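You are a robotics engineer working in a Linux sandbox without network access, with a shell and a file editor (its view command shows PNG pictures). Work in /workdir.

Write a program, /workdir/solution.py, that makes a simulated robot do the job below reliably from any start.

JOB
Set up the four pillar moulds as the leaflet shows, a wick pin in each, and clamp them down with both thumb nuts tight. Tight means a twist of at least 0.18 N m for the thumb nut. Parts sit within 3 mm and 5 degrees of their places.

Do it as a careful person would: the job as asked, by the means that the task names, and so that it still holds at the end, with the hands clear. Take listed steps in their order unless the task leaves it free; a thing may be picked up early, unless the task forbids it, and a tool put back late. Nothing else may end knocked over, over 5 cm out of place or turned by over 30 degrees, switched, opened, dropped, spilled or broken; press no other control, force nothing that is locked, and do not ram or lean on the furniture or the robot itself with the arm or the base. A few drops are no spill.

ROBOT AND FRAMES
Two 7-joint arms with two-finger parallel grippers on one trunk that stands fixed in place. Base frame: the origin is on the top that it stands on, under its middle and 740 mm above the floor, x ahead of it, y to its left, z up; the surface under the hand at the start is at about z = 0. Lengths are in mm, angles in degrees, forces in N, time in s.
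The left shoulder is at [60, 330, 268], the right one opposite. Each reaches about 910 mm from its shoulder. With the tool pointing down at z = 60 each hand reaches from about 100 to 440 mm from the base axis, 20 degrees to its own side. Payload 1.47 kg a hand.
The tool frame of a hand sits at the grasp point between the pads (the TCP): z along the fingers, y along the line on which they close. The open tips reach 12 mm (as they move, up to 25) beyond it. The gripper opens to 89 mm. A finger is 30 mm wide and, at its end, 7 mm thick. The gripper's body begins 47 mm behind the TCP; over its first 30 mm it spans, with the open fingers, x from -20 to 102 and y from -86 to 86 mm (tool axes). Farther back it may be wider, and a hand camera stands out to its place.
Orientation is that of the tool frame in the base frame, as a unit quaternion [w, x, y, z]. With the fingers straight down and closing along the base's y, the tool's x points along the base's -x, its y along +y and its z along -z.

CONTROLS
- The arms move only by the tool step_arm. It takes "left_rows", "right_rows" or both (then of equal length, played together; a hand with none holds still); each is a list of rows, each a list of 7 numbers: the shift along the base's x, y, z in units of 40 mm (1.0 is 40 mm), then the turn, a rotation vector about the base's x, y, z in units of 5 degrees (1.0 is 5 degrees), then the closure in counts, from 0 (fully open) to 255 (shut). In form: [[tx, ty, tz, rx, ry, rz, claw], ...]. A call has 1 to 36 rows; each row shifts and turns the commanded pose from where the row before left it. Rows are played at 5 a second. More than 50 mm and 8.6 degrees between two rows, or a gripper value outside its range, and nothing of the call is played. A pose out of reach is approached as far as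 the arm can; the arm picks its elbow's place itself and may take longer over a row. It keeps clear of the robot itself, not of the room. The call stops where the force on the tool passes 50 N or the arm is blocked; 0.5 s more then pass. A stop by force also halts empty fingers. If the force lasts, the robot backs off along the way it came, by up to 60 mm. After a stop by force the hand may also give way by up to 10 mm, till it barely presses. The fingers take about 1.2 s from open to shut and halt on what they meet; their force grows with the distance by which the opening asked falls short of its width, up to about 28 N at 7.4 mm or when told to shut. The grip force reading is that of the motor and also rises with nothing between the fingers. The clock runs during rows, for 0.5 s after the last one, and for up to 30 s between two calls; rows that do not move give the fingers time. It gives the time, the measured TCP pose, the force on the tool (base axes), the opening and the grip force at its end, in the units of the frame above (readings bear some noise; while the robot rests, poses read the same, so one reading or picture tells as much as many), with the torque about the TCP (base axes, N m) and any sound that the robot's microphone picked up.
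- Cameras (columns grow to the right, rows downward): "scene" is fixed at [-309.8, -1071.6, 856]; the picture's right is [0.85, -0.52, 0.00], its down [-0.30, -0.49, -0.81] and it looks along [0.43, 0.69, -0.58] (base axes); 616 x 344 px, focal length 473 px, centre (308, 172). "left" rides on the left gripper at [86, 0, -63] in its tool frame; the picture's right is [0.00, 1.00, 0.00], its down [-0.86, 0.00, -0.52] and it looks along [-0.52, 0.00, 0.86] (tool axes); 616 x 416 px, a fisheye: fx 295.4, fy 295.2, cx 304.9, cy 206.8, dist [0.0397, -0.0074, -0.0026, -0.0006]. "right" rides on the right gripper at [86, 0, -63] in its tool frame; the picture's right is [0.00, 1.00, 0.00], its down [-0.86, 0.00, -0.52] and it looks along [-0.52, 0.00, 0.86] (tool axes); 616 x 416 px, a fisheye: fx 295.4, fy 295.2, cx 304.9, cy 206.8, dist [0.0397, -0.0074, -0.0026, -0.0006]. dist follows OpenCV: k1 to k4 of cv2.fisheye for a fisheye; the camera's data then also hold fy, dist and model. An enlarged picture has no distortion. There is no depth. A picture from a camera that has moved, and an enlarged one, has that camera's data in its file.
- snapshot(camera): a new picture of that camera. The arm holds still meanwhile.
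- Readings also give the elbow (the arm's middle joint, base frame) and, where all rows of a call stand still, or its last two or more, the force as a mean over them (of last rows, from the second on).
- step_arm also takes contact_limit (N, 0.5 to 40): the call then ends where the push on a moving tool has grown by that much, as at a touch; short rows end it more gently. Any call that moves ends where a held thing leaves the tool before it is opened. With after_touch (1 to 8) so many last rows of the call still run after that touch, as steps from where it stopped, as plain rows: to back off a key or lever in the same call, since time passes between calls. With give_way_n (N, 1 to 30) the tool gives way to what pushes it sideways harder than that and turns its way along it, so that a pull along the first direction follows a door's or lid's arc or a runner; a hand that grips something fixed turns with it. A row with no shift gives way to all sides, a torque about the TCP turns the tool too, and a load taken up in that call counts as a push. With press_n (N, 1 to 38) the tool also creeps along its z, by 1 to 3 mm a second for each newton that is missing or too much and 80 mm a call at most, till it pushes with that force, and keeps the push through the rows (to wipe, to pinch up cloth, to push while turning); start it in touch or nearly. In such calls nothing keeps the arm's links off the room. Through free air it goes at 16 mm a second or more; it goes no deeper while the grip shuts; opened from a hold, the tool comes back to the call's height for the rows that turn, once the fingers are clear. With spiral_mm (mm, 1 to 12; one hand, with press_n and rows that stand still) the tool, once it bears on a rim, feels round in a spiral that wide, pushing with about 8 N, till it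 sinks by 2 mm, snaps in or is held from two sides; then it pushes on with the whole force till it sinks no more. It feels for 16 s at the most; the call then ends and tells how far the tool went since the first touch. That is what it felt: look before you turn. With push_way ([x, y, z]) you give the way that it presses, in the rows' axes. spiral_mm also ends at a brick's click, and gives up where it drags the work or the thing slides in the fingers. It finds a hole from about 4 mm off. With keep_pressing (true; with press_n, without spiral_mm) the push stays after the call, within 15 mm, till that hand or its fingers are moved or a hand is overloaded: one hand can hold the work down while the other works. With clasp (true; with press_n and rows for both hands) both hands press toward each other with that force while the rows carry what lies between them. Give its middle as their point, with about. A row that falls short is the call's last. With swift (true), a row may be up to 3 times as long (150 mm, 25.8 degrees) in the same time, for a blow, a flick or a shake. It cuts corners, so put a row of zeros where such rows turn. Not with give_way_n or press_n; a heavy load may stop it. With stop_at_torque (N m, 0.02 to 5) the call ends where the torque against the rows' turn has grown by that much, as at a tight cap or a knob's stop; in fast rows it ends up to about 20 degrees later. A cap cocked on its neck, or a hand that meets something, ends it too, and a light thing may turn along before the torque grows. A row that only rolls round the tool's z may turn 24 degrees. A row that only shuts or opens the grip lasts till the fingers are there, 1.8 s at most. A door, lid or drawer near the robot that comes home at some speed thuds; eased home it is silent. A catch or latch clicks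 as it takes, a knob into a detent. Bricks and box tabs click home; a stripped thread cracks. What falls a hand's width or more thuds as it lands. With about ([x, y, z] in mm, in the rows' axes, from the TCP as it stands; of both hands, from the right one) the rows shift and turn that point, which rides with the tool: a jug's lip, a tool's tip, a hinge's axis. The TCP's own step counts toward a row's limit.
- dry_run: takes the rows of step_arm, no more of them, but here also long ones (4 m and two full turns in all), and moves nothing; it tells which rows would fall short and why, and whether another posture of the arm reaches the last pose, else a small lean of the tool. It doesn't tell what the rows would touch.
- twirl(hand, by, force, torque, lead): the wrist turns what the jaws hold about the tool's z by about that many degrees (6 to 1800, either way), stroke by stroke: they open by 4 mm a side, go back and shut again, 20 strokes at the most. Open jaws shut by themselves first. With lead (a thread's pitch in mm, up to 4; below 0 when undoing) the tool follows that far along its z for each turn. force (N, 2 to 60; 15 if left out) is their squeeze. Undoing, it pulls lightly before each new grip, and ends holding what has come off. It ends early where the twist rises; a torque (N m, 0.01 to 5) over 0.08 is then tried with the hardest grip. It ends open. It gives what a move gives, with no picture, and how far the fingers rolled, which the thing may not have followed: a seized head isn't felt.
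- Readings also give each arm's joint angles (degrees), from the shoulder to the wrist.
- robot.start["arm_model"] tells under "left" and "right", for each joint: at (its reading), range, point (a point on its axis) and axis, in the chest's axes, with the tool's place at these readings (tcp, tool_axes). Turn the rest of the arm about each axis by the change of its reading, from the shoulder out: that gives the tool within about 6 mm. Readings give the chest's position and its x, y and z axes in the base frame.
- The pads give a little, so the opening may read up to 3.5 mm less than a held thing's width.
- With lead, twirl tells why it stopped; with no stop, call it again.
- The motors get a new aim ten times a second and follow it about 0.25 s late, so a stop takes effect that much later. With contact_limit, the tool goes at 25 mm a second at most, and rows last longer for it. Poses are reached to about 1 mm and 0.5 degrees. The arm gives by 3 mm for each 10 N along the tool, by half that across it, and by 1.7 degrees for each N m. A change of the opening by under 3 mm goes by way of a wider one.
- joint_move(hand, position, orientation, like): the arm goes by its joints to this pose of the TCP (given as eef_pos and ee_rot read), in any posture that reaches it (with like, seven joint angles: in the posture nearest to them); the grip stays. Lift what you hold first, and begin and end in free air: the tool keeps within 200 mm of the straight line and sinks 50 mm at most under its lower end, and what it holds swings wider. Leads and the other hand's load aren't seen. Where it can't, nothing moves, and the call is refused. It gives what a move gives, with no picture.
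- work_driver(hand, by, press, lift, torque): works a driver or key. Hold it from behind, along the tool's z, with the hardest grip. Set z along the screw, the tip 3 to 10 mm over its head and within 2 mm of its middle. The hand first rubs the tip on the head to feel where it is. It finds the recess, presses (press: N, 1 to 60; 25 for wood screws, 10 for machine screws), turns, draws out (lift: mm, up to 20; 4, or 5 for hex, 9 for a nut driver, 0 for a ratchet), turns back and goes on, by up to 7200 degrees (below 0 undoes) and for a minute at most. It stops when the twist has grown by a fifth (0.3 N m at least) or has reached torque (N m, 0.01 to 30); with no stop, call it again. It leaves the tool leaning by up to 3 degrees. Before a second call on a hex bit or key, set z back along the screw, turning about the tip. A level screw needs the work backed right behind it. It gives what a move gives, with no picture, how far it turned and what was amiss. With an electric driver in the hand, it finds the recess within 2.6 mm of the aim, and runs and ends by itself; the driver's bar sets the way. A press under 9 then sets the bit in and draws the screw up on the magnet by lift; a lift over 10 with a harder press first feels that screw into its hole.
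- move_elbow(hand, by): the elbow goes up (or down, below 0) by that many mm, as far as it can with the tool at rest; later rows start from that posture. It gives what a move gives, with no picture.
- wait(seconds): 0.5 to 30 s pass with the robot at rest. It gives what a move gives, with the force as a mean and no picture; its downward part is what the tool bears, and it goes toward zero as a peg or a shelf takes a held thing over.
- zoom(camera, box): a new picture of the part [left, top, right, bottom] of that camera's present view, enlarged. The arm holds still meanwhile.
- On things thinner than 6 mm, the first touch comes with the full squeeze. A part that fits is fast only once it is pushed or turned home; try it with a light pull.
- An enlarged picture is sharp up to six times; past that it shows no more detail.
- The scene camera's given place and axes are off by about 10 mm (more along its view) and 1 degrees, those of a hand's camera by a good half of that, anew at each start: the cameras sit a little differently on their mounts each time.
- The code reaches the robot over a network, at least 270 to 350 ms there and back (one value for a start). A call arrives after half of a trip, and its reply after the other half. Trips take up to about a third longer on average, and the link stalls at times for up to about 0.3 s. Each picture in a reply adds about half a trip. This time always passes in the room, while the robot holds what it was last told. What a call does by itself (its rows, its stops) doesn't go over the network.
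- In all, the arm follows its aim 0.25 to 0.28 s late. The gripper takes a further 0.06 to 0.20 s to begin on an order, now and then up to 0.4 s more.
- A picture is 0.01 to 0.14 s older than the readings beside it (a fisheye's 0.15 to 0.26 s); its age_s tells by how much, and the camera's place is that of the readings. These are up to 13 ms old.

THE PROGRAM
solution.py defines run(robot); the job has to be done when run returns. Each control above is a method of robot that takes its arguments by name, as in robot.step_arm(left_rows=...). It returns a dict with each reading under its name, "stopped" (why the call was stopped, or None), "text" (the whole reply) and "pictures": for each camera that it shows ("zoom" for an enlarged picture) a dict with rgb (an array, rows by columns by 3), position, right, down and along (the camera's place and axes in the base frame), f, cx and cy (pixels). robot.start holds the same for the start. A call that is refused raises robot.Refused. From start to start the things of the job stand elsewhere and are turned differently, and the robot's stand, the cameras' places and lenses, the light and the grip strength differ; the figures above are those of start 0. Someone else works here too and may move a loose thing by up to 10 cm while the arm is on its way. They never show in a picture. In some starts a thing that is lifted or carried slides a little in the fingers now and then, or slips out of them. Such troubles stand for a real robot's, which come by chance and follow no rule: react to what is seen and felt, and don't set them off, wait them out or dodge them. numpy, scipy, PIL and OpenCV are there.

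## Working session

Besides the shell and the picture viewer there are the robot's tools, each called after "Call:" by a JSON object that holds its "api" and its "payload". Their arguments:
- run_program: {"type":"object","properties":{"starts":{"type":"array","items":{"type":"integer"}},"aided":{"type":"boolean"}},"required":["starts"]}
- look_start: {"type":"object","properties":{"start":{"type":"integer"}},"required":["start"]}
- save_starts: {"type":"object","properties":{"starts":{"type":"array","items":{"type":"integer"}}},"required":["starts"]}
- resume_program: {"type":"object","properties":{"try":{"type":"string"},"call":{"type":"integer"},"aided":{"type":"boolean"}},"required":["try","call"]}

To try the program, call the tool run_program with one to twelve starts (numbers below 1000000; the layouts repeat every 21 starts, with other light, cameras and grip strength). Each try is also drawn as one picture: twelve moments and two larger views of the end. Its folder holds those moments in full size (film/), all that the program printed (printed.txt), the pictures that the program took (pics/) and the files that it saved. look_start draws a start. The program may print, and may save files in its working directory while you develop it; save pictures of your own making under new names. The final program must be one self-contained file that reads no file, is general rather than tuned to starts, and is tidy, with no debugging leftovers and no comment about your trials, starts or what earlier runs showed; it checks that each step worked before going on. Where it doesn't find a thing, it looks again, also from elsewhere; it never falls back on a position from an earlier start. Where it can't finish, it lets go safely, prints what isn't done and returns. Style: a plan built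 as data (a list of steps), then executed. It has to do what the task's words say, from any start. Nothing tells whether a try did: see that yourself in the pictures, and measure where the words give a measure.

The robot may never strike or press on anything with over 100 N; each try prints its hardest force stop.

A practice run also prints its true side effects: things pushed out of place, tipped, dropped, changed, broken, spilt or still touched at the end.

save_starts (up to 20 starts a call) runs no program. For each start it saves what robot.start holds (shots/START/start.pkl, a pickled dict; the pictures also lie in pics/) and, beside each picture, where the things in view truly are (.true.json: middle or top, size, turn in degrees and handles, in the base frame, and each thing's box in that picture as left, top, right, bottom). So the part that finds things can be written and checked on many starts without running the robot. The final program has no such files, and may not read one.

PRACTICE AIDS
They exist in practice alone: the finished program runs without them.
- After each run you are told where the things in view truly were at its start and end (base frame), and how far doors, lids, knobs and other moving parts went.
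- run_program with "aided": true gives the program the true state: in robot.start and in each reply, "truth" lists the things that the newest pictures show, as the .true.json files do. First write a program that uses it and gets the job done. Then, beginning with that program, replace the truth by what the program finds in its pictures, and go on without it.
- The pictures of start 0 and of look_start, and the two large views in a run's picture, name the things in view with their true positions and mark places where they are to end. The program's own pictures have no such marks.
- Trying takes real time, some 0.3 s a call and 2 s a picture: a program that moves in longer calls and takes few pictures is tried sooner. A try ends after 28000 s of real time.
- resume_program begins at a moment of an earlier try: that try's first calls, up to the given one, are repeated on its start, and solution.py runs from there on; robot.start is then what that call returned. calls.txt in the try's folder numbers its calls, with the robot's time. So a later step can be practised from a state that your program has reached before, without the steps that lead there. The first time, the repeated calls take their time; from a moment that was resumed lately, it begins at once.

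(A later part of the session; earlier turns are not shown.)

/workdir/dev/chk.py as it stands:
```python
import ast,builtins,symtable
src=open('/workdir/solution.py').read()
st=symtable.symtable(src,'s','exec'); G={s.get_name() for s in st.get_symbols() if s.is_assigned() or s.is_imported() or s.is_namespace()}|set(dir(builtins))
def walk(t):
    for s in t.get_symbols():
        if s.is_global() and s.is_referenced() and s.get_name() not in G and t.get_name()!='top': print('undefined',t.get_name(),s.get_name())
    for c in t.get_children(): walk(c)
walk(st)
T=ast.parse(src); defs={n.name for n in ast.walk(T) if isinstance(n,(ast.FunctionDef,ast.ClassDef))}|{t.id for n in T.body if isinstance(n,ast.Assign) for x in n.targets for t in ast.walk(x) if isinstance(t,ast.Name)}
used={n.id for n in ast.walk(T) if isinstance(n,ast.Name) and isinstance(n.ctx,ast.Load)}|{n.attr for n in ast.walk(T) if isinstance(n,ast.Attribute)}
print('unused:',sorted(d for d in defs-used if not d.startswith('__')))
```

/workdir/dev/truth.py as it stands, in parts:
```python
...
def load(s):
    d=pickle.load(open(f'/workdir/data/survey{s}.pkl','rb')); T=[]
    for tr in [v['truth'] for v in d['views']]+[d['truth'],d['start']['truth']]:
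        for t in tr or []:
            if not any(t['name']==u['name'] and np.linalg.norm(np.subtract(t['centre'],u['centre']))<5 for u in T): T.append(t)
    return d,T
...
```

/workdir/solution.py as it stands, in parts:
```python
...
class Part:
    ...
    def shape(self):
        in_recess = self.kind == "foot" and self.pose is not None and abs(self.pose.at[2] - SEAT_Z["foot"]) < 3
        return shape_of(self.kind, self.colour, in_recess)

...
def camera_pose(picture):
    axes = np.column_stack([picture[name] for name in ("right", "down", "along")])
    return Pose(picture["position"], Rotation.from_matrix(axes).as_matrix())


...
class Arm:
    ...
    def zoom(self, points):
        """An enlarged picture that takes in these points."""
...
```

Call:
{"api": "run_program", "payload": {"starts": [225,226,227,228,229,230,231,232,233], "aided": false}}

```text
start 225: the program ran to its end; ended at 1600 s after 733 calls; force stops 0; side effects: none; picture: runs/037_start225/film.png
truly, at the start (base frame, mm): mould base plate middle [388.0, 119.0, 70.0], turned -90.0 degrees; red mould foot middle [201.0, 512.0, 10.0], turned -80.0 degrees; wick pin middle [463.0, -77.0, 50.0], turned -115.0 degrees; widest mould tube middle [283.0, 411.0, 45.0], turned 98.0 degrees; red centring cap middle [274.0, -261.0, 7.0], turned 142.0 degrees; yellow mould foot middle [198.0, 274.0, 10.0], turned 139.0 degrees; wick pin middle [409.0, -112.0, 50.0], turned -65.0 degrees; wide mould tube middle [489.0, 435.0, 45.0], turned 73.0 degrees; yellow centring cap middle [313.0, -118.0, 7.0], turned 15.0 degrees; green mould foot middle [258.0, 4.0, 10.0], turned -154.0 degrees; wick pin middle [462.0, -172.0, 50.0], turned -99.0 degrees; slim mould tube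 middle [640.0, 344.0, 45.0], turned -90.0 degrees; green centring cap middle [368.0, -230.0, 7.0], turned -137.0 degrees; blue mould foot middle [594.0, 458.0, 10.0], turned 16.0 degrees; wick pin middle [445.0, -244.0, 50.0], turned -81.0 degrees; slimmest mould tube middle [271.0, 176.0, 45.0], turned 51.0 degrees
truly, at the end (base frame, mm): mould base plate middle [387.0, 119.0, 70.0], turned -90.0 degrees; red mould foot middle [388.0, 219.0, 20.0], turned -140.0 degrees; widest mould tube middle [388.0, 218.0, 65.0], turned 58.0 degrees; red centring cap middle [388.0, 218.0, 109.0], turned -168.0 degrees; yellow mould foot middle [387.0, 145.0, 20.0], turned 93.0 degrees; wide mould tube middle [386.0, 144.0, 65.0], turned 33.0 degrees; yellow centring cap middle [386.0, 145.0, 109.0], turned 25.0 degrees; green mould foot middle [387.0, 77.0, 20.0], turned -125.0 degrees; slim mould tube middle [387.0, 77.0, 65.0], turned -60.0 degrees; green centring cap middle [387.0, 76.0, 109.0], turned -106.0 degrees; blue mould foot middle [387.0, 15.0, 20.0], turned -53.0 degrees; slimmest mould tube middle [387.0, 15.0, 65.0], turned 41.0 degrees; blue centring cap middle [387.0, 15.0, 109.0], turned -163.0 degrees; clamp bar middle [388.0, 119.0, 123.0], turned -90.0 degrees; thumb nut middle [387.0, 269.0, 138.0], turned 106.0 degrees; thumb nut middle [387.0, -31.0, 138.0], turned 144.0 degrees
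The moulds are set up and clamped.

start 226: the program ran to its end; ended at 1996 s after 942 calls; force stops 0; side effects: none; picture: runs/037_start226/film.png
truly, at the start (base frame, mm): mould base plate middle [376.0, 129.0, 70.0], turned -90.0 degrees; red mould foot middle [380.0, 362.0, 10.0], turned 7.0 degrees; wick pin middle [456.0, -137.0, 50.0], turned -82.0 degrees; widest mould tube middle [645.0, 366.0, 45.0], turned -49.0 degrees; red centring cap middle [280.0, -134.0, 7.0], turned -62.0 degrees; yellow mould foot middle [282.0, 515.0, 10.0], turned -12.0 degrees; wick pin middle [441.0, -228.0, 50.0], turned -83.0 degrees; wide mould tube middle [185.0, 363.0, 45.0], turned -59.0 degrees; yellow centring cap middle [659.0, -188.0, 7.0], turned -166.0 degrees; green mould foot middle [139.0, 51.0, 10.0], turned -38.0 degrees; wick pin middle [497.0, -100.0, 50.0], turned -98.0 degrees; slim mould tube middle [295.0, 407.0, 45.0], turned -15.0 degrees; green centring cap middle [277.0, -15.0, 7.0], turned -76.0 degrees; blue mould foot middle [247.0, 173.0, 10.0], turned -90.0 degrees; wick pin middle [514.0, -210.0, 50.0], turned -67.0 degrees; slimmest mould tube middle [252.0, 288.0, 45.0], turned -34.0 degrees
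truly, at the end (base frame, mm): mould base plate middle [376.0, 129.0, 70.0], turned -90.0 degrees; red mould foot middle [377.0, 229.0, 20.0], turned -13.0 degrees; widest mould tube middle [378.0, 229.0, 65.0], turned -80.0 degrees; red centring cap middle [378.0, 229.0, 109.0], turned -12.0 degrees; yellow mould foot middle [376.0, 155.0, 20.0], turned -110.0 degrees; wide mould tube middle [376.0, 155.0, 65.0], turned -130.0 degrees; yellow centring cap middle [376.0, 154.0, 109.0], turned -86.0 degrees; green mould foot middle [376.0, 87.0, 20.0], turned 2.0 degrees; slim mould tube middle [376.0, 86.0, 65.0], turned -66.0 degrees; green centring cap middle [376.0, 85.0, 109.0], turned -126.0 degrees; blue mould foot middle [375.0, 25.0, 20.0], turned -47.0 degrees; slimmest mould tube middle [374.0, 25.0, 65.0], turned -74.0 degrees; blue centring cap middle [375.0, 25.0, 109.0], turned -26.0 degrees; clamp bar middle [376.0, 129.0, 123.0], turned 90.0 degrees; thumb nut middle [377.0, 279.0, 139.0], turned -105.0 degrees; thumb nut middle [375.0, -21.0, 138.0], turned 89.0 degrees
set in the foot of the yellow mould: the yellow foot is not where it was
set in the cap of the yellow mould: the right arm did not get through (stopped in row 12 (right hand): the held thing left the tool; the commanded pose is now the measured one)
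The moulds are set up and clamped.

start 227: the program ran to its end; ended at 1679 s after 804 calls; force stops 0; side effects: none; picture: runs/037_start227/film.png
truly, at the start (base frame, mm): mould base plate middle [374.0, 147.0, 70.0], turned -92.0 degrees; red mould foot middle [365.0, 496.0, 10.0], turned -116.0 degrees; wick pin middle [404.0, -152.0, 50.0], turned -62.0 degrees; widest mould tube middle [477.0, 391.0, 45.0], turned 115.0 degrees; red centring cap middle [310.0, -143.0, 7.0], turned -21.0 degrees; yellow mould foot middle [177.0, 157.0, 10.0], turned -142.0 degrees; wick pin middle [431.0, -227.0, 50.0], turned -78.0 degrees; wide mould tube middle [519.0, 467.0, 45.0], turned 68.0 degrees; yellow centring cap middle [170.0, -66.0, 7.0], turned 147.0 degrees; green mould foot middle [598.0, 399.0, 10.0], turned -34.0 degrees; wick pin middle [444.0, -98.0, 50.0], turned -60.0 degrees; slim mould tube middle [375.0, 374.0, 45.0], turned 84.0 degrees; green centring cap middle [288.0, -323.0, 7.0], turned -140.0 degrees; blue mould foot middle [198.0, 290.0, 10.0], turned 77.0 degrees; wick pin middle [552.0, -197.0, 50.0], turned -64.0 degrees; slimmest mould tube middle [387.0, -90.0, 45.0], turned 97.0 degrees
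truly, at the end (base frame, mm): mould base plate middle [374.0, 147.0, 70.0], turned -92.0 degrees; red mould foot middle [378.0, 247.0, 20.0], turned -138.0 degrees; widest mould tube middle [378.0, 247.0, 65.0], turned 93.0 degrees; red centring cap middle [378.0, 246.0, 109.0], turned -47.0 degrees; yellow mould foot middle [375.0, 173.0, 20.0], turned -155.0 degrees; wide mould tube middle [376.0, 173.0, 65.0], turned 15.0 degrees; yellow centring cap middle [375.0, 173.0, 109.0], turned 135.0 degrees; green mould foot middle [374.0, 105.0, 20.0], turned -86.0 degrees; slim mould tube middle [374.0, 105.0, 65.0], turned 33.0 degrees; green centring cap middle [375.0, 105.0, 109.0], turned -82.0 degrees; blue mould foot middle [371.0, 44.0, 20.0], turned 153.0 degrees; slimmest mould tube middle [371.0, 44.0, 65.0], turned 114.0 degrees; blue centring cap middle [371.0, 44.0, 109.0], turned 52.0 degrees; clamp bar middle [374.0, 147.0, 123.0], turned -91.0 degrees; thumb nut middle [379.0, 297.0, 138.0], turned 33.0 degrees; thumb nut middle [370.0, -2.0, 138.0], turned 21.0 degrees
set in the cap of the red mould: the left arm did not get through (stopped in row 10 (left hand): the held thing left the tool; the commanded pose is now the measured one)
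The moulds are set up and clamped.

start 228: the program ran to its end; ended at 1720 s after 788 calls; force stops 0; side effects: none; picture: runs/037_start228/film.png
truly, at the start (base frame, mm): mould base plate middle [387.0, 89.0, 70.0], turned -87.0 degrees; red mould foot middle [270.0, 241.0, 10.0], turned -93.0 degrees; wick pin middle [370.0, -148.0, 50.0], turned -118.0 degrees; widest mould tube middle [402.0, 334.0, 45.0], turned 49.0 degrees; red centring cap middle [250.0, -121.0, 7.0], turned 115.0 degrees; yellow mould foot middle [162.0, 267.0, 10.0], turned -58.0 degrees; wick pin middle [422.0, -236.0, 50.0], turned -77.0 degrees; wide mould tube middle [533.0, 462.0, 45.0], turned -135.0 degrees; yellow centring cap middle [286.0, 26.0, 7.0], turned -105.0 degrees; green mould foot middle [277.0, 159.0, 10.0], turned 54.0 degrees; wick pin middle [455.0, -165.0, 50.0], turned -78.0 degrees; slim mould tube middle [497.0, 389.0, 45.0], turned 12.0 degrees; green centring cap middle [642.0, -217.0, 7.0], turned -164.0 degrees; blue mould foot middle [255.0, 515.0, 10.0], turned 6.0 degrees; wick pin middle [483.0, -89.0, 50.0], turned -70.0 degrees; blue centring cap middle [518.0, -198.0, 7.0], turned -23.0 degrees
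truly, at the end (base frame, mm): mould base plate middle [384.0, 89.0, 70.0], turned -86.0 degrees; yellow mould foot middle [382.0, 115.0, 20.0], turned -135.0 degrees; wide mould tube middle [381.0, 114.0, 65.0], turned -172.0 degrees; green mould foot middle [387.0, 48.0, 20.0], turned 57.0 degrees; slim mould tube middle [387.0, 48.0, 65.0], turned -26.0 degrees; green centring cap middle [386.0, 49.0, 109.0], turned -110.0 degrees; blue mould foot middle [391.0, -15.0, 20.0], turned -81.0 degrees; slimmest mould tube middle [391.0, -15.0, 65.0], turned 29.0 degrees; blue centring cap middle [391.0, -14.0, 109.0], turned -10.0 degrees; clamp bar middle [384.0, 89.0, 123.0], turned -87.0 degrees; thumb nut middle [393.0, -61.0, 138.0], turned -121.0 degrees; thumb nut middle [374.0, 239.0, 138.0], turned 88.0 degrees; grooved post middle [149.0, -544.0, 84.0], turned -90.0 degrees; small red candle middle [269.0, 660.0, 47.0], turned -90.0 degrees; yellow glass pane middle [309.0, -549.0, 69.0], turned 0.0 degrees; candle block middle [269.0, 685.0, 13.0], turned -90.0 degrees
The moulds are set up and clamped.

start 229: the program ran to its end; ended at 1837 s after 926 calls; force stops 0; side effects: none; picture: runs/037_start229/film.png
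truly, at the start (base frame, mm): mould base plate middle [332.0, 47.0, 70.0], turned -102.0 degrees; red mould foot middle [384.0, 313.0, 10.0], turned 178.0 degrees; wick pin middle [413.0, -225.0, 50.0], turned -88.0 degrees; widest mould tube middle [594.0, 312.0, 45.0], turned 86.0 degrees; red centring cap middle [334.0, -302.0, 7.0], turned -43.0 degrees; yellow mould foot middle [488.0, 380.0, 10.0], turned -162.0 degrees; wick pin middle [345.0, -219.0, 50.0], turned -104.0 degrees; wide mould tube middle [255.0, 346.0, 45.0], turned 73.0 degrees; yellow centring cap middle [528.0, -340.0, 7.0], turned -20.0 degrees; green mould foot middle [164.0, 132.0, 10.0], turned -122.0 degrees; wick pin middle [495.0, -244.0, 50.0], turned -98.0 degrees; slim mould tube middle [480.0, 285.0, 45.0], turned -64.0 degrees; green centring cap middle [238.0, -261.0, 7.0], turned -99.0 degrees; blue mould foot middle [135.0, 246.0, 10.0], turned -19.0 degrees; wick pin middle [438.0, -346.0, 50.0], turned -90.0 degrees; slimmest mould tube middle [453.0, 218.0, 45.0], turned 35.0 degrees
truly, at the end (base frame, mm): mould base plate middle [331.0, 47.0, 70.0], turned -102.0 degrees; red mould foot middle [352.0, 145.0, 20.0], turned 164.0 degrees; widest mould tube middle [352.0, 146.0, 65.0], turned 65.0 degrees; red centring cap middle [353.0, 146.0, 109.0], turned -15.0 degrees; yellow mould foot middle [337.0, 73.0, 20.0], turned 139.0 degrees; wide mould tube middle [337.0, 72.0, 65.0], turned 17.0 degrees; yellow centring cap middle [336.0, 72.0, 109.0], turned 48.0 degrees; green mould foot middle [323.0, 6.0, 20.0], turned -112.0 degrees; slim mould tube middle [324.0, 5.0, 65.0], turned -105.0 degrees; green centring cap middle [324.0, 5.0, 109.0], turned -71.0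 degrees; blue mould foot middle [310.0, -55.0, 20.0], turned 100.0 degrees; slimmest mould tube middle [311.0, -56.0, 65.0], turned 3.0 degrees; blue centring cap middle [311.0, -56.0, 109.0], turned 11.0 degrees; clamp bar middle [330.0, 47.0, 123.0], turned -102.0 degrees; thumb nut middle [300.0, -100.0, 138.0], turned 90.0 degrees; thumb nut middle [362.0, 194.0, 138.0], turned 122.0 degrees
set in the foot of the yellow mould: the left arm did not get through (stopped in row 7 (left hand): the held thing left the tool; the commanded pose is now the measured one)
set in the foot of the yellow mould: the left arm did not get through (stopped in row 7 (left hand): the held thing left the tool; the commanded pose is now the measured one)
The moulds are set up and clamped.

start 230: the program ran to its end; ended at 1785 s after 820 calls; force stops 0; side effects: none; picture: runs/037_start230/film.png
truly, at the start (base frame, mm): mould base plate middle [379.0, -83.0, 70.0], turned -93.0 degrees; red mould foot middle [133.0, 217.0, 10.0], turned 57.0 degrees; wick pin middle [430.0, -304.0, 50.0], turned -68.0 degrees; widest mould tube middle [468.0, 156.0, 45.0], turned -112.0 degrees; red centring cap middle [239.0, -423.0, 7.0], turned 52.0 degrees; yellow mould foot middle [379.0, 232.0, 10.0], turned -67.0 degrees; wick pin middle [366.0, -418.0, 50.0], turned -72.0 degrees; wide mould tube middle [577.0, 174.0, 45.0], turned 18.0 degrees; yellow centring cap middle [401.0, -520.0, 7.0], turned 136.0 degrees; green mould foot middle [142.0, 123.0, 10.0], turned -8.0 degrees; wick pin middle [494.0, -319.0, 50.0], turned -59.0 degrees; slim mould tube middle [575.0, 272.0, 45.0], turned 46.0 degrees; green centring cap middle [180.0, -142.0,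 7.0], turned -137.0 degrees; blue mould foot middle [226.0, 286.0, 10.0], turned 133.0 degrees; wick pin middle [453.0, -404.0, 50.0], turned -64.0 degrees; slimmest mould tube middle [309.0, 124.0, 45.0], turned -99.0 degrees
truly, at the end (base frame, mm): mould base plate middle [378.0, -83.0, 70.0], turned -93.0 degrees; red mould foot middle [385.0, 17.0, 20.0], turned 65.0 degrees; widest mould tube middle [385.0, 17.0, 65.0], turned -133.0 degrees; red centring cap middle [386.0, 17.0, 109.0], turned 152.0 degrees; yellow mould foot middle [380.0, -58.0, 20.0], turned -100.0 degrees; wick pin middle [385.0, 17.0, 65.0], turned -12.0 degrees; wide mould tube middle [380.0, -58.0, 65.0], turned -13.0 degrees; yellow centring cap middle [379.0, -57.0, 109.0], turned -157.0 degrees; green mould foot middle [376.0, -126.0, 20.0], turned -1.0 degrees; slim mould tube middle [376.0, -126.0, 65.0], turned 2.0 degrees; green centring cap middle [377.0, -126.0, 109.0], turned -160.0 degrees; blue mould foot middle [372.0, -187.0, 20.0], turned -120.0 degrees; slimmest mould tube middle [372.0, -187.0, 65.0], turned -114.0 degrees; blue centring cap middle [371.0, -187.0, 109.0], turned 92.0 degrees; clamp bar middle [379.0, -84.0, 123.0], turned -93.0 degrees; thumb nut middle [370.0, -233.0, 138.0], turned 36.0 degrees
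set in the cap of the red mould: the red cap is not where it was
The moulds are set up and clamped.

start 231: the program ran to its end; ended at 1722 s after 834 calls; force stops 0; side effects: none; picture: runs/037_start231/film.png
truly, at the start (base frame, mm): mould base plate middle [339.0, -93.0, 70.0], turned -94.0 degrees; red mould foot middle [330.0, 151.0, 10.0], turned 29.0 degrees; wick pin middle [387.0, -320.0, 50.0], turned -115.0 degrees; widest mould tube middle [207.0, -9.0, 45.0], turned -134.0 degrees; red centring cap middle [270.0, -345.0, 7.0], turned -76.0 degrees; yellow mould foot middle [81.0, 74.0, 10.0], turned -163.0 degrees; wick pin middle [324.0, -435.0, 50.0], turned -62.0 degrees; wide mould tube middle [617.0, 164.0, 45.0], turned 18.0 degrees; yellow centring cap middle [108.0, -14.0, 7.0], turned 128.0 degrees; green mould foot middle [39.0, -122.0, 10.0], turned -9.0 degrees; wick pin middle [357.0, -393.0, 50.0], turned -94.0 degrees; slim mould tube middle [302.0, 283.0, 45.0], turned 84.0 degrees; green centring cap middle [489.0, -492.0, 7.0], turned -104.0 degrees; blue mould foot middle [87.0, 190.0, 10.0], turned -133.0 degrees; wick pin middle [433.0, -428.0, 50.0], turned -112.0 degrees; slimmest mould tube middle [500.0, 80.0, 45.0], turned 27.0 degrees
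truly, at the end (base frame, mm): mould base plate middle [338.0, -93.0, 70.0], turned -94.0 degrees; red mould foot middle [345.0, 6.0, 20.0], turned 15.0 degrees; widest mould tube middle [345.0, 6.0, 65.0], turned -158.0 degrees; red centring cap middle [344.0, 6.0, 109.0], turned -19.0 degrees; yellow mould foot middle [340.0, -68.0, 20.0], turned -137.0 degrees; wide mould tube middle [340.0, -67.0, 65.0], turned 74.0 degrees; yellow centring cap middle [339.0, -67.0, 109.0], turned -166.0 degrees; green mould foot middle [336.0, -135.0, 20.0], turned -59.0 degrees; slim mould tube middle [336.0, -135.0, 65.0], turned 41.0 degrees; green centring cap middle [337.0, -135.0, 109.0], turned -48.0 degrees; blue mould foot middle [331.0, -197.0, 20.0], turned 41.0 degrees; slimmest mould tube middle [330.0, -198.0, 65.0], turned -8.0 degrees; blue centring cap middle [331.0, -198.0, 109.0], turned -170.0 degrees; clamp bar middle [339.0, -93.0, 123.0], turned -94.0 degrees; thumb nut middle [348.0, 56.0, 138.0], turned -33.0 degrees; thumb nut middle [328.0, -243.0, 138.0], turned -82.0 degrees
The moulds are set up and clamped.

start 232: the program ran to its end; ended at 1575 s after 818 calls; force stops 0; side effects: none; picture: runs/037_start232/film.png
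truly, at the start (base frame, mm): mould base plate middle [394.0, 106.0, 70.0], turned -96.0 degrees; red mould foot middle [454.0, 351.0, 10.0], turned 176.0 degrees; wick pin middle [389.0, -92.0, 50.0], turned -90.0 degrees; widest mould tube middle [526.0, 352.0, 45.0], turned -85.0 degrees; red centring cap middle [292.0, -189.0, 7.0], turned -53.0 degrees; yellow mould foot middle [213.0, 351.0, 10.0], turned -87.0 degrees; wick pin middle [424.0, -184.0, 50.0], turned -59.0 degrees; wide mould tube middle [426.0, 457.0, 45.0], turned -36.0 degrees; yellow centring cap middle [276.0, 113.0, 7.0], turned -71.0 degrees; green mould foot middle [366.0, 348.0, 10.0], turned -36.0 degrees; wick pin middle [503.0, -122.0, 50.0], turned -119.0 degrees; slim mould tube middle [70.0, 227.0, 45.0], turned 177.0 degrees; green centring cap middle [262.0, 16.0, 7.0], turned -146.0 degrees; blue mould foot middle [351.0, 453.0, 10.0], turned -27.0 degrees; wick pin middle [511.0, -178.0, 50.0], turned -61.0 degrees; slimmest mould tube middle [236.0, 184.0, 45.0], turned 78.0 degrees
truly, at the end (base frame, mm): mould base plate middle [392.0, 106.0, 70.0], turned -96.0 degrees; red mould foot middle [403.0, 205.0, 20.0], turned -100.0 degrees; widest mould tube middle [402.0, 205.0, 65.0], turned -111.0 degrees; red centring cap middle [402.0, 206.0, 109.0], turned -19.0 degrees; yellow mould foot middle [396.0, 132.0, 20.0], turned 176.0 degrees; wide mould tube middle [396.0, 131.0, 65.0], turned -82.0 degrees; yellow centring cap middle [396.0, 131.0, 109.0], turned -48.0 degrees; green mould foot middle [388.0, 65.0, 20.0], turned -72.0 degrees; slim mould tube middle [389.0, 66.0, 65.0], turned -159.0 degrees; green centring cap middle [389.0, 65.0, 109.0], turned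 -121.0 degrees; blue mould foot middle [381.0, 2.0, 20.0], turned -111.0 degrees; slimmest mould tube middle [381.0, 3.0, 65.0], turned 71.0 degrees; blue centring cap middle [381.0, 3.0, 109.0], turned -3.0 degrees; clamp bar middle [393.0, 106.0, 123.0], turned -96.0 degrees; thumb nut middle [408.0, 255.0, 138.0], turned -39.0 degrees; thumb nut middle [377.0, -43.0, 138.0], turned 119.0 degrees
The moulds are set up and clamped.

start 233: the program ran to its end; ended at 2047 s after 963 calls; force stops 0; side effects: none; picture: runs/037_start233/film.png
truly, at the start (base frame, mm): mould base plate middle [252.0, 67.0, 70.0], turned -90.0 degrees; red mould foot middle [98.0, 460.0, 10.0], turned -56.0 degrees; wick pin middle [262.0, -205.0, 50.0], turned -74.0 degrees; widest mould tube middle [472.0, 347.0, 45.0], turned -61.0 degrees; red centring cap middle [132.0, 114.0, 7.0], turned 63.0 degrees; yellow mould foot middle [179.0, 356.0, 10.0], turned 6.0 degrees; wick pin middle [341.0, -199.0, 50.0], turned -112.0 degrees; wide mould tube middle [298.0, 311.0, 45.0], turned -158.0 degrees; yellow centring cap middle [131.0, -64.0, 7.0], turned 112.0 degrees; green mould foot middle [22.0, 225.0, 10.0], turned -32.0 degrees; wick pin middle [389.0, -131.0, 50.0], turned -102.0 degrees; slim mould tube middle [369.0, 401.0, 45.0], turned -58.0 degrees; green centring cap middle [218.0, -279.0, 7.0], turned -107.0 degrees; blue mould foot middle [438.0, 272.0, 10.0], turned 96.0 degrees; wick pin middle [341.0, -259.0, 50.0], turned -58.0 degrees; slimmest mould tube middle [161.0, 261.0, 45.0], turned 104.0 degrees
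truly, at the end (base frame, mm): mould base plate middle [251.0, 69.0, 70.0], turned -89.0 degrees; red mould foot middle [250.0, 169.0, 20.0], turned 145.0 degrees; widest mould tube middle [250.0, 169.0, 65.0], turned -101.0 degrees; red centring cap middle [250.0, 169.0, 109.0], turned 94.0 degrees; yellow mould foot middle [251.0, 96.0, 20.0], turned -103.0 degrees; wide mould tube middle [251.0, 96.0, 65.0], turned 153.0 degrees; yellow centring cap middle [251.0, 96.0, 109.0], turned 133.0 degrees; green mould foot middle [252.0, 27.0, 20.0], turned 103.0 degrees; slim mould tube middle [252.0, 28.0, 65.0], turned -138.0 degrees; green centring cap middle [252.0, 27.0, 109.0], turned -55.0 degrees; blue mould foot middle [253.0, -34.0, 20.0], turned 22.0 degrees; slimmest mould tube middle [252.0, -34.0, 65.0], turned 174.0 degrees; blue centring cap middle [252.0, -34.0, 109.0], turned 114.0 degrees; clamp bar middle [251.0, 70.0, 123.0], turned -89.0 degrees; thumb nut middle [249.0, 219.0, 138.0], turned -83.0 degrees; thumb nut middle [253.0, -81.0, 138.0], turned -133.0 degrees
screw on the nut at the blue end: the nut is not where it was
The moulds are set up and clamped.
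```

```bash
cd /workdir; cmp solution.py runs/037_start225/solution.py && echo same; python3 - <<'EOF'
import glob,cv2,numpy as np,json
plates={225:(387,119,-90),226:(376,129,-90),227:(374,147,-92),228:(384,89,-86),229:(331,47,-102),230:(378,-83,-93),231:(338,-93,-94),232:(392,106,-96),233:(251,69,-89)}
num=lambda f:int(f.split('/')[-1].split('_')[0])
HUE={-100:0,-26:24,42:67,104:112}
rows=[]
for s,(x,y,a) in plates.items():
    al=sorted(glob.glob(f'/workdir/runs/037_start{s}/pics/*.png'),key=num); J={f:json.load(open(f[:-3]+'json')) for f in al}
    fs=[f for f in al if 'zoom' in f]
    wide=next(f for f in al[::-1] if 'zoom' not in f and 'scene' not in f and np.hypot(*(np.array(J[f]['position'][:2])-(x,y)))<125 and 290<J[f]['position'][2]<400)
    d=np.array([np.cos(np.radians(a)),np.sin(np.radians(a)),0]); row=[cv2.resize(cv2.imread(wide),(266,180),interpolation=cv2.INTER_AREA)]
    cv2.putText(row[0],f'{s} {num(wide)}',(3,14),0,.5,(0,255,255),1)
    for along,z,lim in [(k,116,num(wide)-6) for k in HUE]+[(-150,140,9999),(150,140,9999)]:
        P=np.array([x,y,z])+along*d; tile=np.zeros((180,180,3),np.uint8)
        for f in fs[::-1]:
            if num(f)>=lim: continue
            j=J[f]; v=P-np.array(j['position']); dep=v@np.array(j['along'])
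            u,w=j['cx']+j['f']*(v@np.array(j['right']))/dep,j['cy']+j['f']*(v@np.array(j['down']))/dep
            if not(dep>0 and abs(u-308)<150 and abs(w-308)<170 and dep<260): continue
            h=int(j['f']/dep*(19 if z==116 else 22)); im=cv2.copyMakeBorder(cv2.imread(f),h,h,h,h,0)
            im=cv2.resize(im[int(w):int(w)+2*h,int(u):int(u)+2*h],(180,180),interpolation=cv2.INTER_AREA)
            if z==116:
                H=cv2.cvtColor(im,cv2.COLOR_BGR2HSV); m=H[...,1]>110
                if (np.abs((H[...,0].astype(int)-HUE[along]+90)%180-90)<(22 if along==42 else 11))[m].mean()<.7: continue
            tile=np.uint8(255*(im/255.)**0.7); cv2.putText(tile,f'{num(f)}',(3,14),0,.5,(255,255,255),1); break
        row.append(tile)
    rows.append(np.hstack(row))
cv2.imwrite('/tmp/c.png',np.vstack(rows))
ims=[]
for s in (226,230,233):
    fs=sorted(glob.glob(f'/workdir/runs/037_start{s}/pics/*.png'),key=num); J=[json.load(open(f[:-3]+'json')) for f in fs]
    st=[('zoom' not in f and 'scene' not in f and abs(j['position'][2]-410)<8) for f,j in zip(fs,J)]
    k=next(i for i in range(24,len(fs)) if st[i] and not st[i-1])
    for f in fs[k-3:k]:
        im=cv2.imread(f); im=cv2.resize(im,(int(im.shape[1]*300/im.shape[0]),300),interpolation=cv2.INTER_AREA); im=cv2.copyMakeBorder(im,0,0,0,445-im.shape[1],0)
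        cv2.putText(im,f'{s} {f.split("/")[-1]}',(5,20),0,.6,(0,255,255),2); ims.append(im)
cv2.imwrite('/tmp/d.png',np.vstack([np.hstack(ims[k:k+3]) for k in range(0,9,3)]))
EOF
```

```text
same
```

View /tmp/c.png

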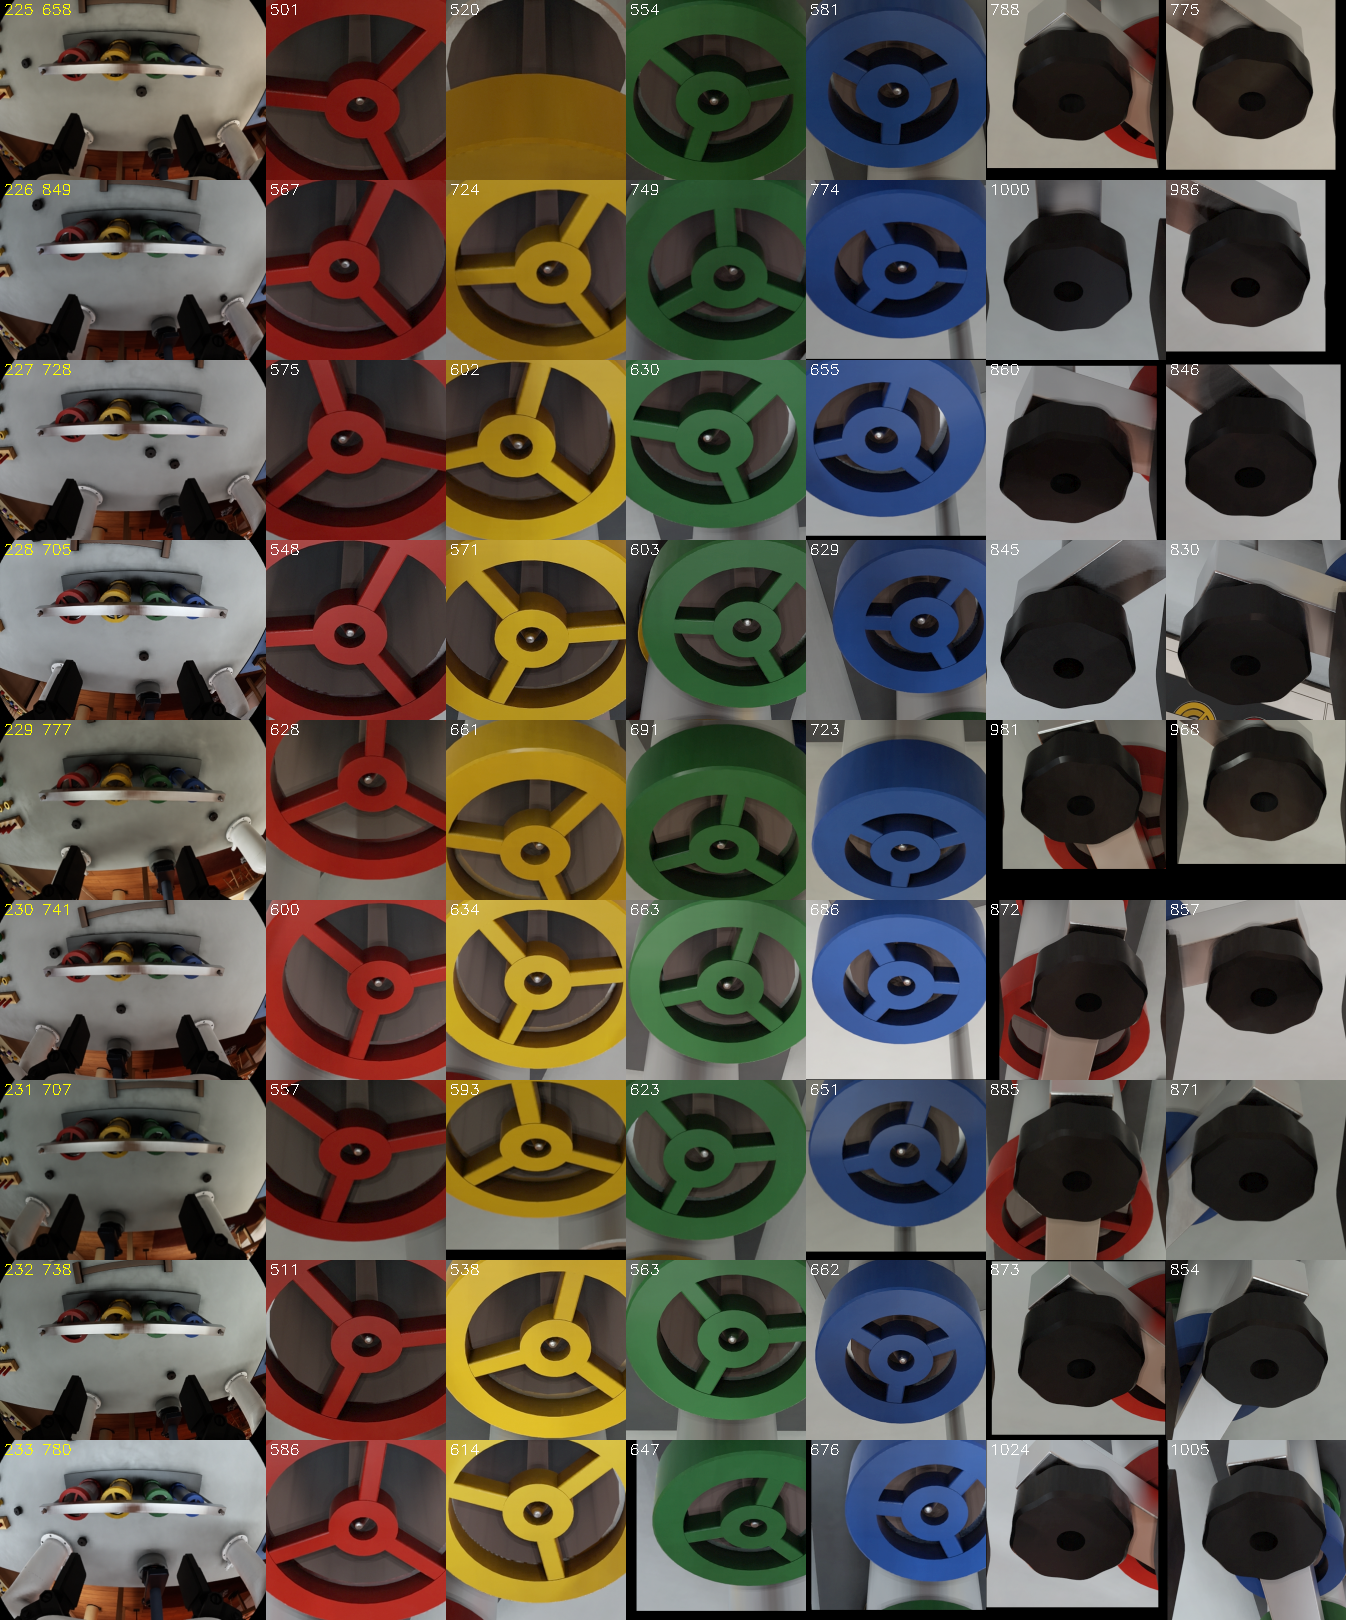

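View /tmp/d.png

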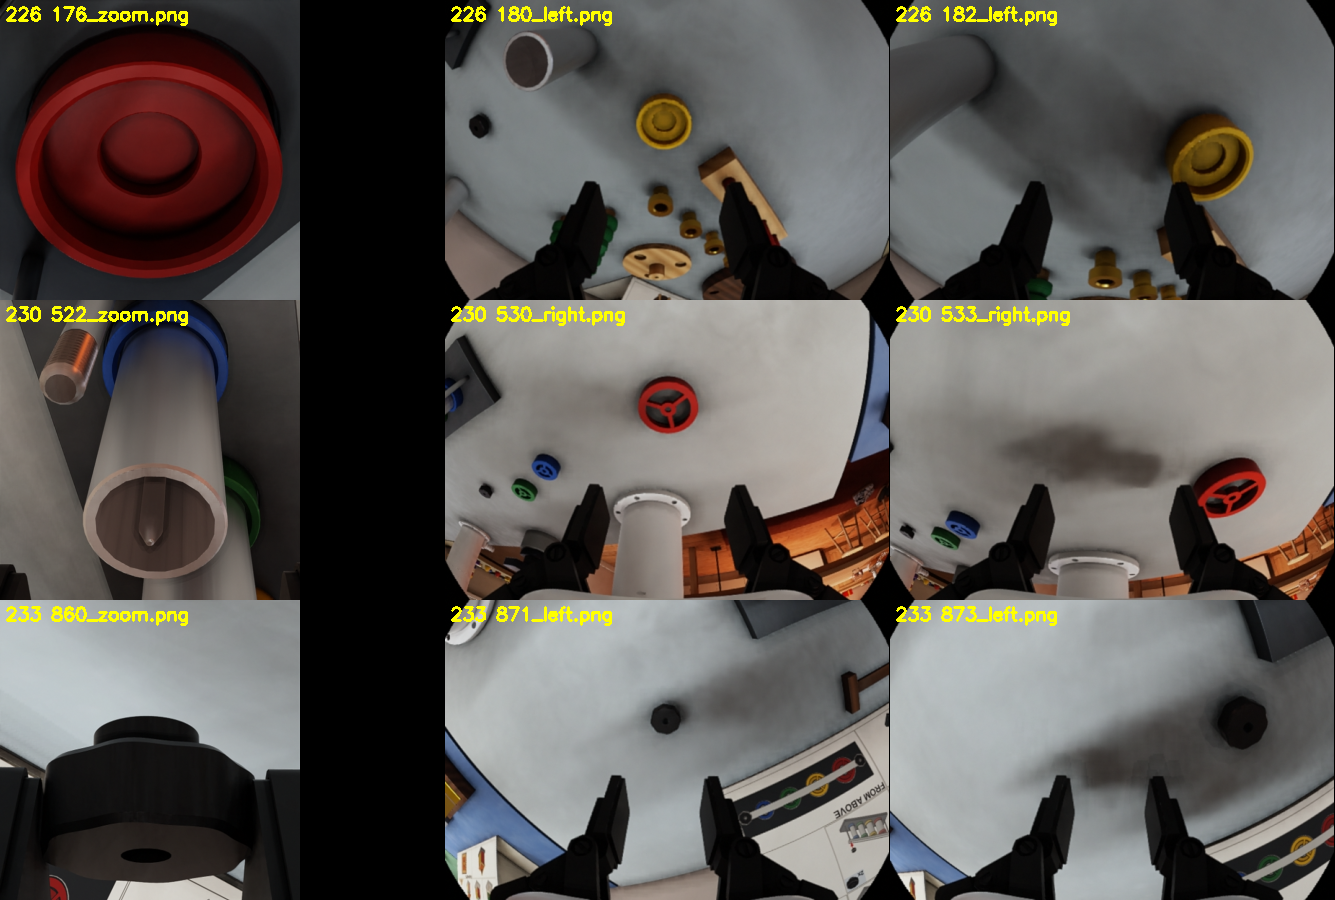

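```bash
cd /workdir; python3 - <<'EOF'
import glob,cv2,numpy as np
num=lambda f:int(f.split('/')[-1].split('_')[0])
fs=[f for f in sorted(glob.glob('/workdir/runs/037_start225/pics/*zoom.png'),key=num) if 519<num(f)<545]
print(fs); cv2.imwrite('/tmp/c.png',np.hstack([cv2.resize(cv2.imread(f),(360,360),interpolation=cv2.INTER_AREA) for f in fs]))
EOF
rm -f runs/037_*/pics/*; cmp solution.py bak/solution_036.py && echo unchanged; python3 dev/chk.py
```

```text
['/workdir/runs/037_start225/pics/520_zoom.png', '/workdir/runs/037_start225/pics/528_zoom.png', '/workdir/runs/037_start225/pics/542_zoom.png', '/workdir/runs/037_start225/pics/544_zoom.png']
unchanged
unused: ['run']
```

View /tmp/c.png

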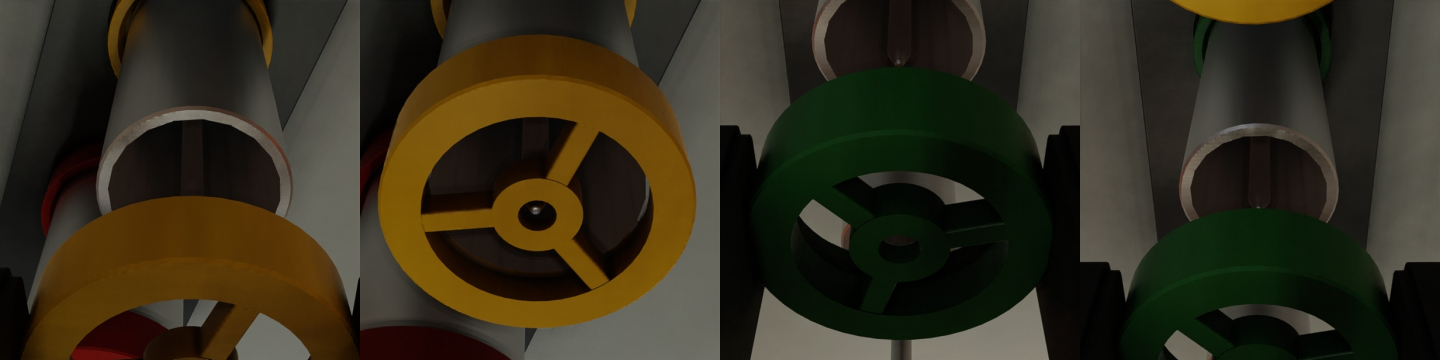

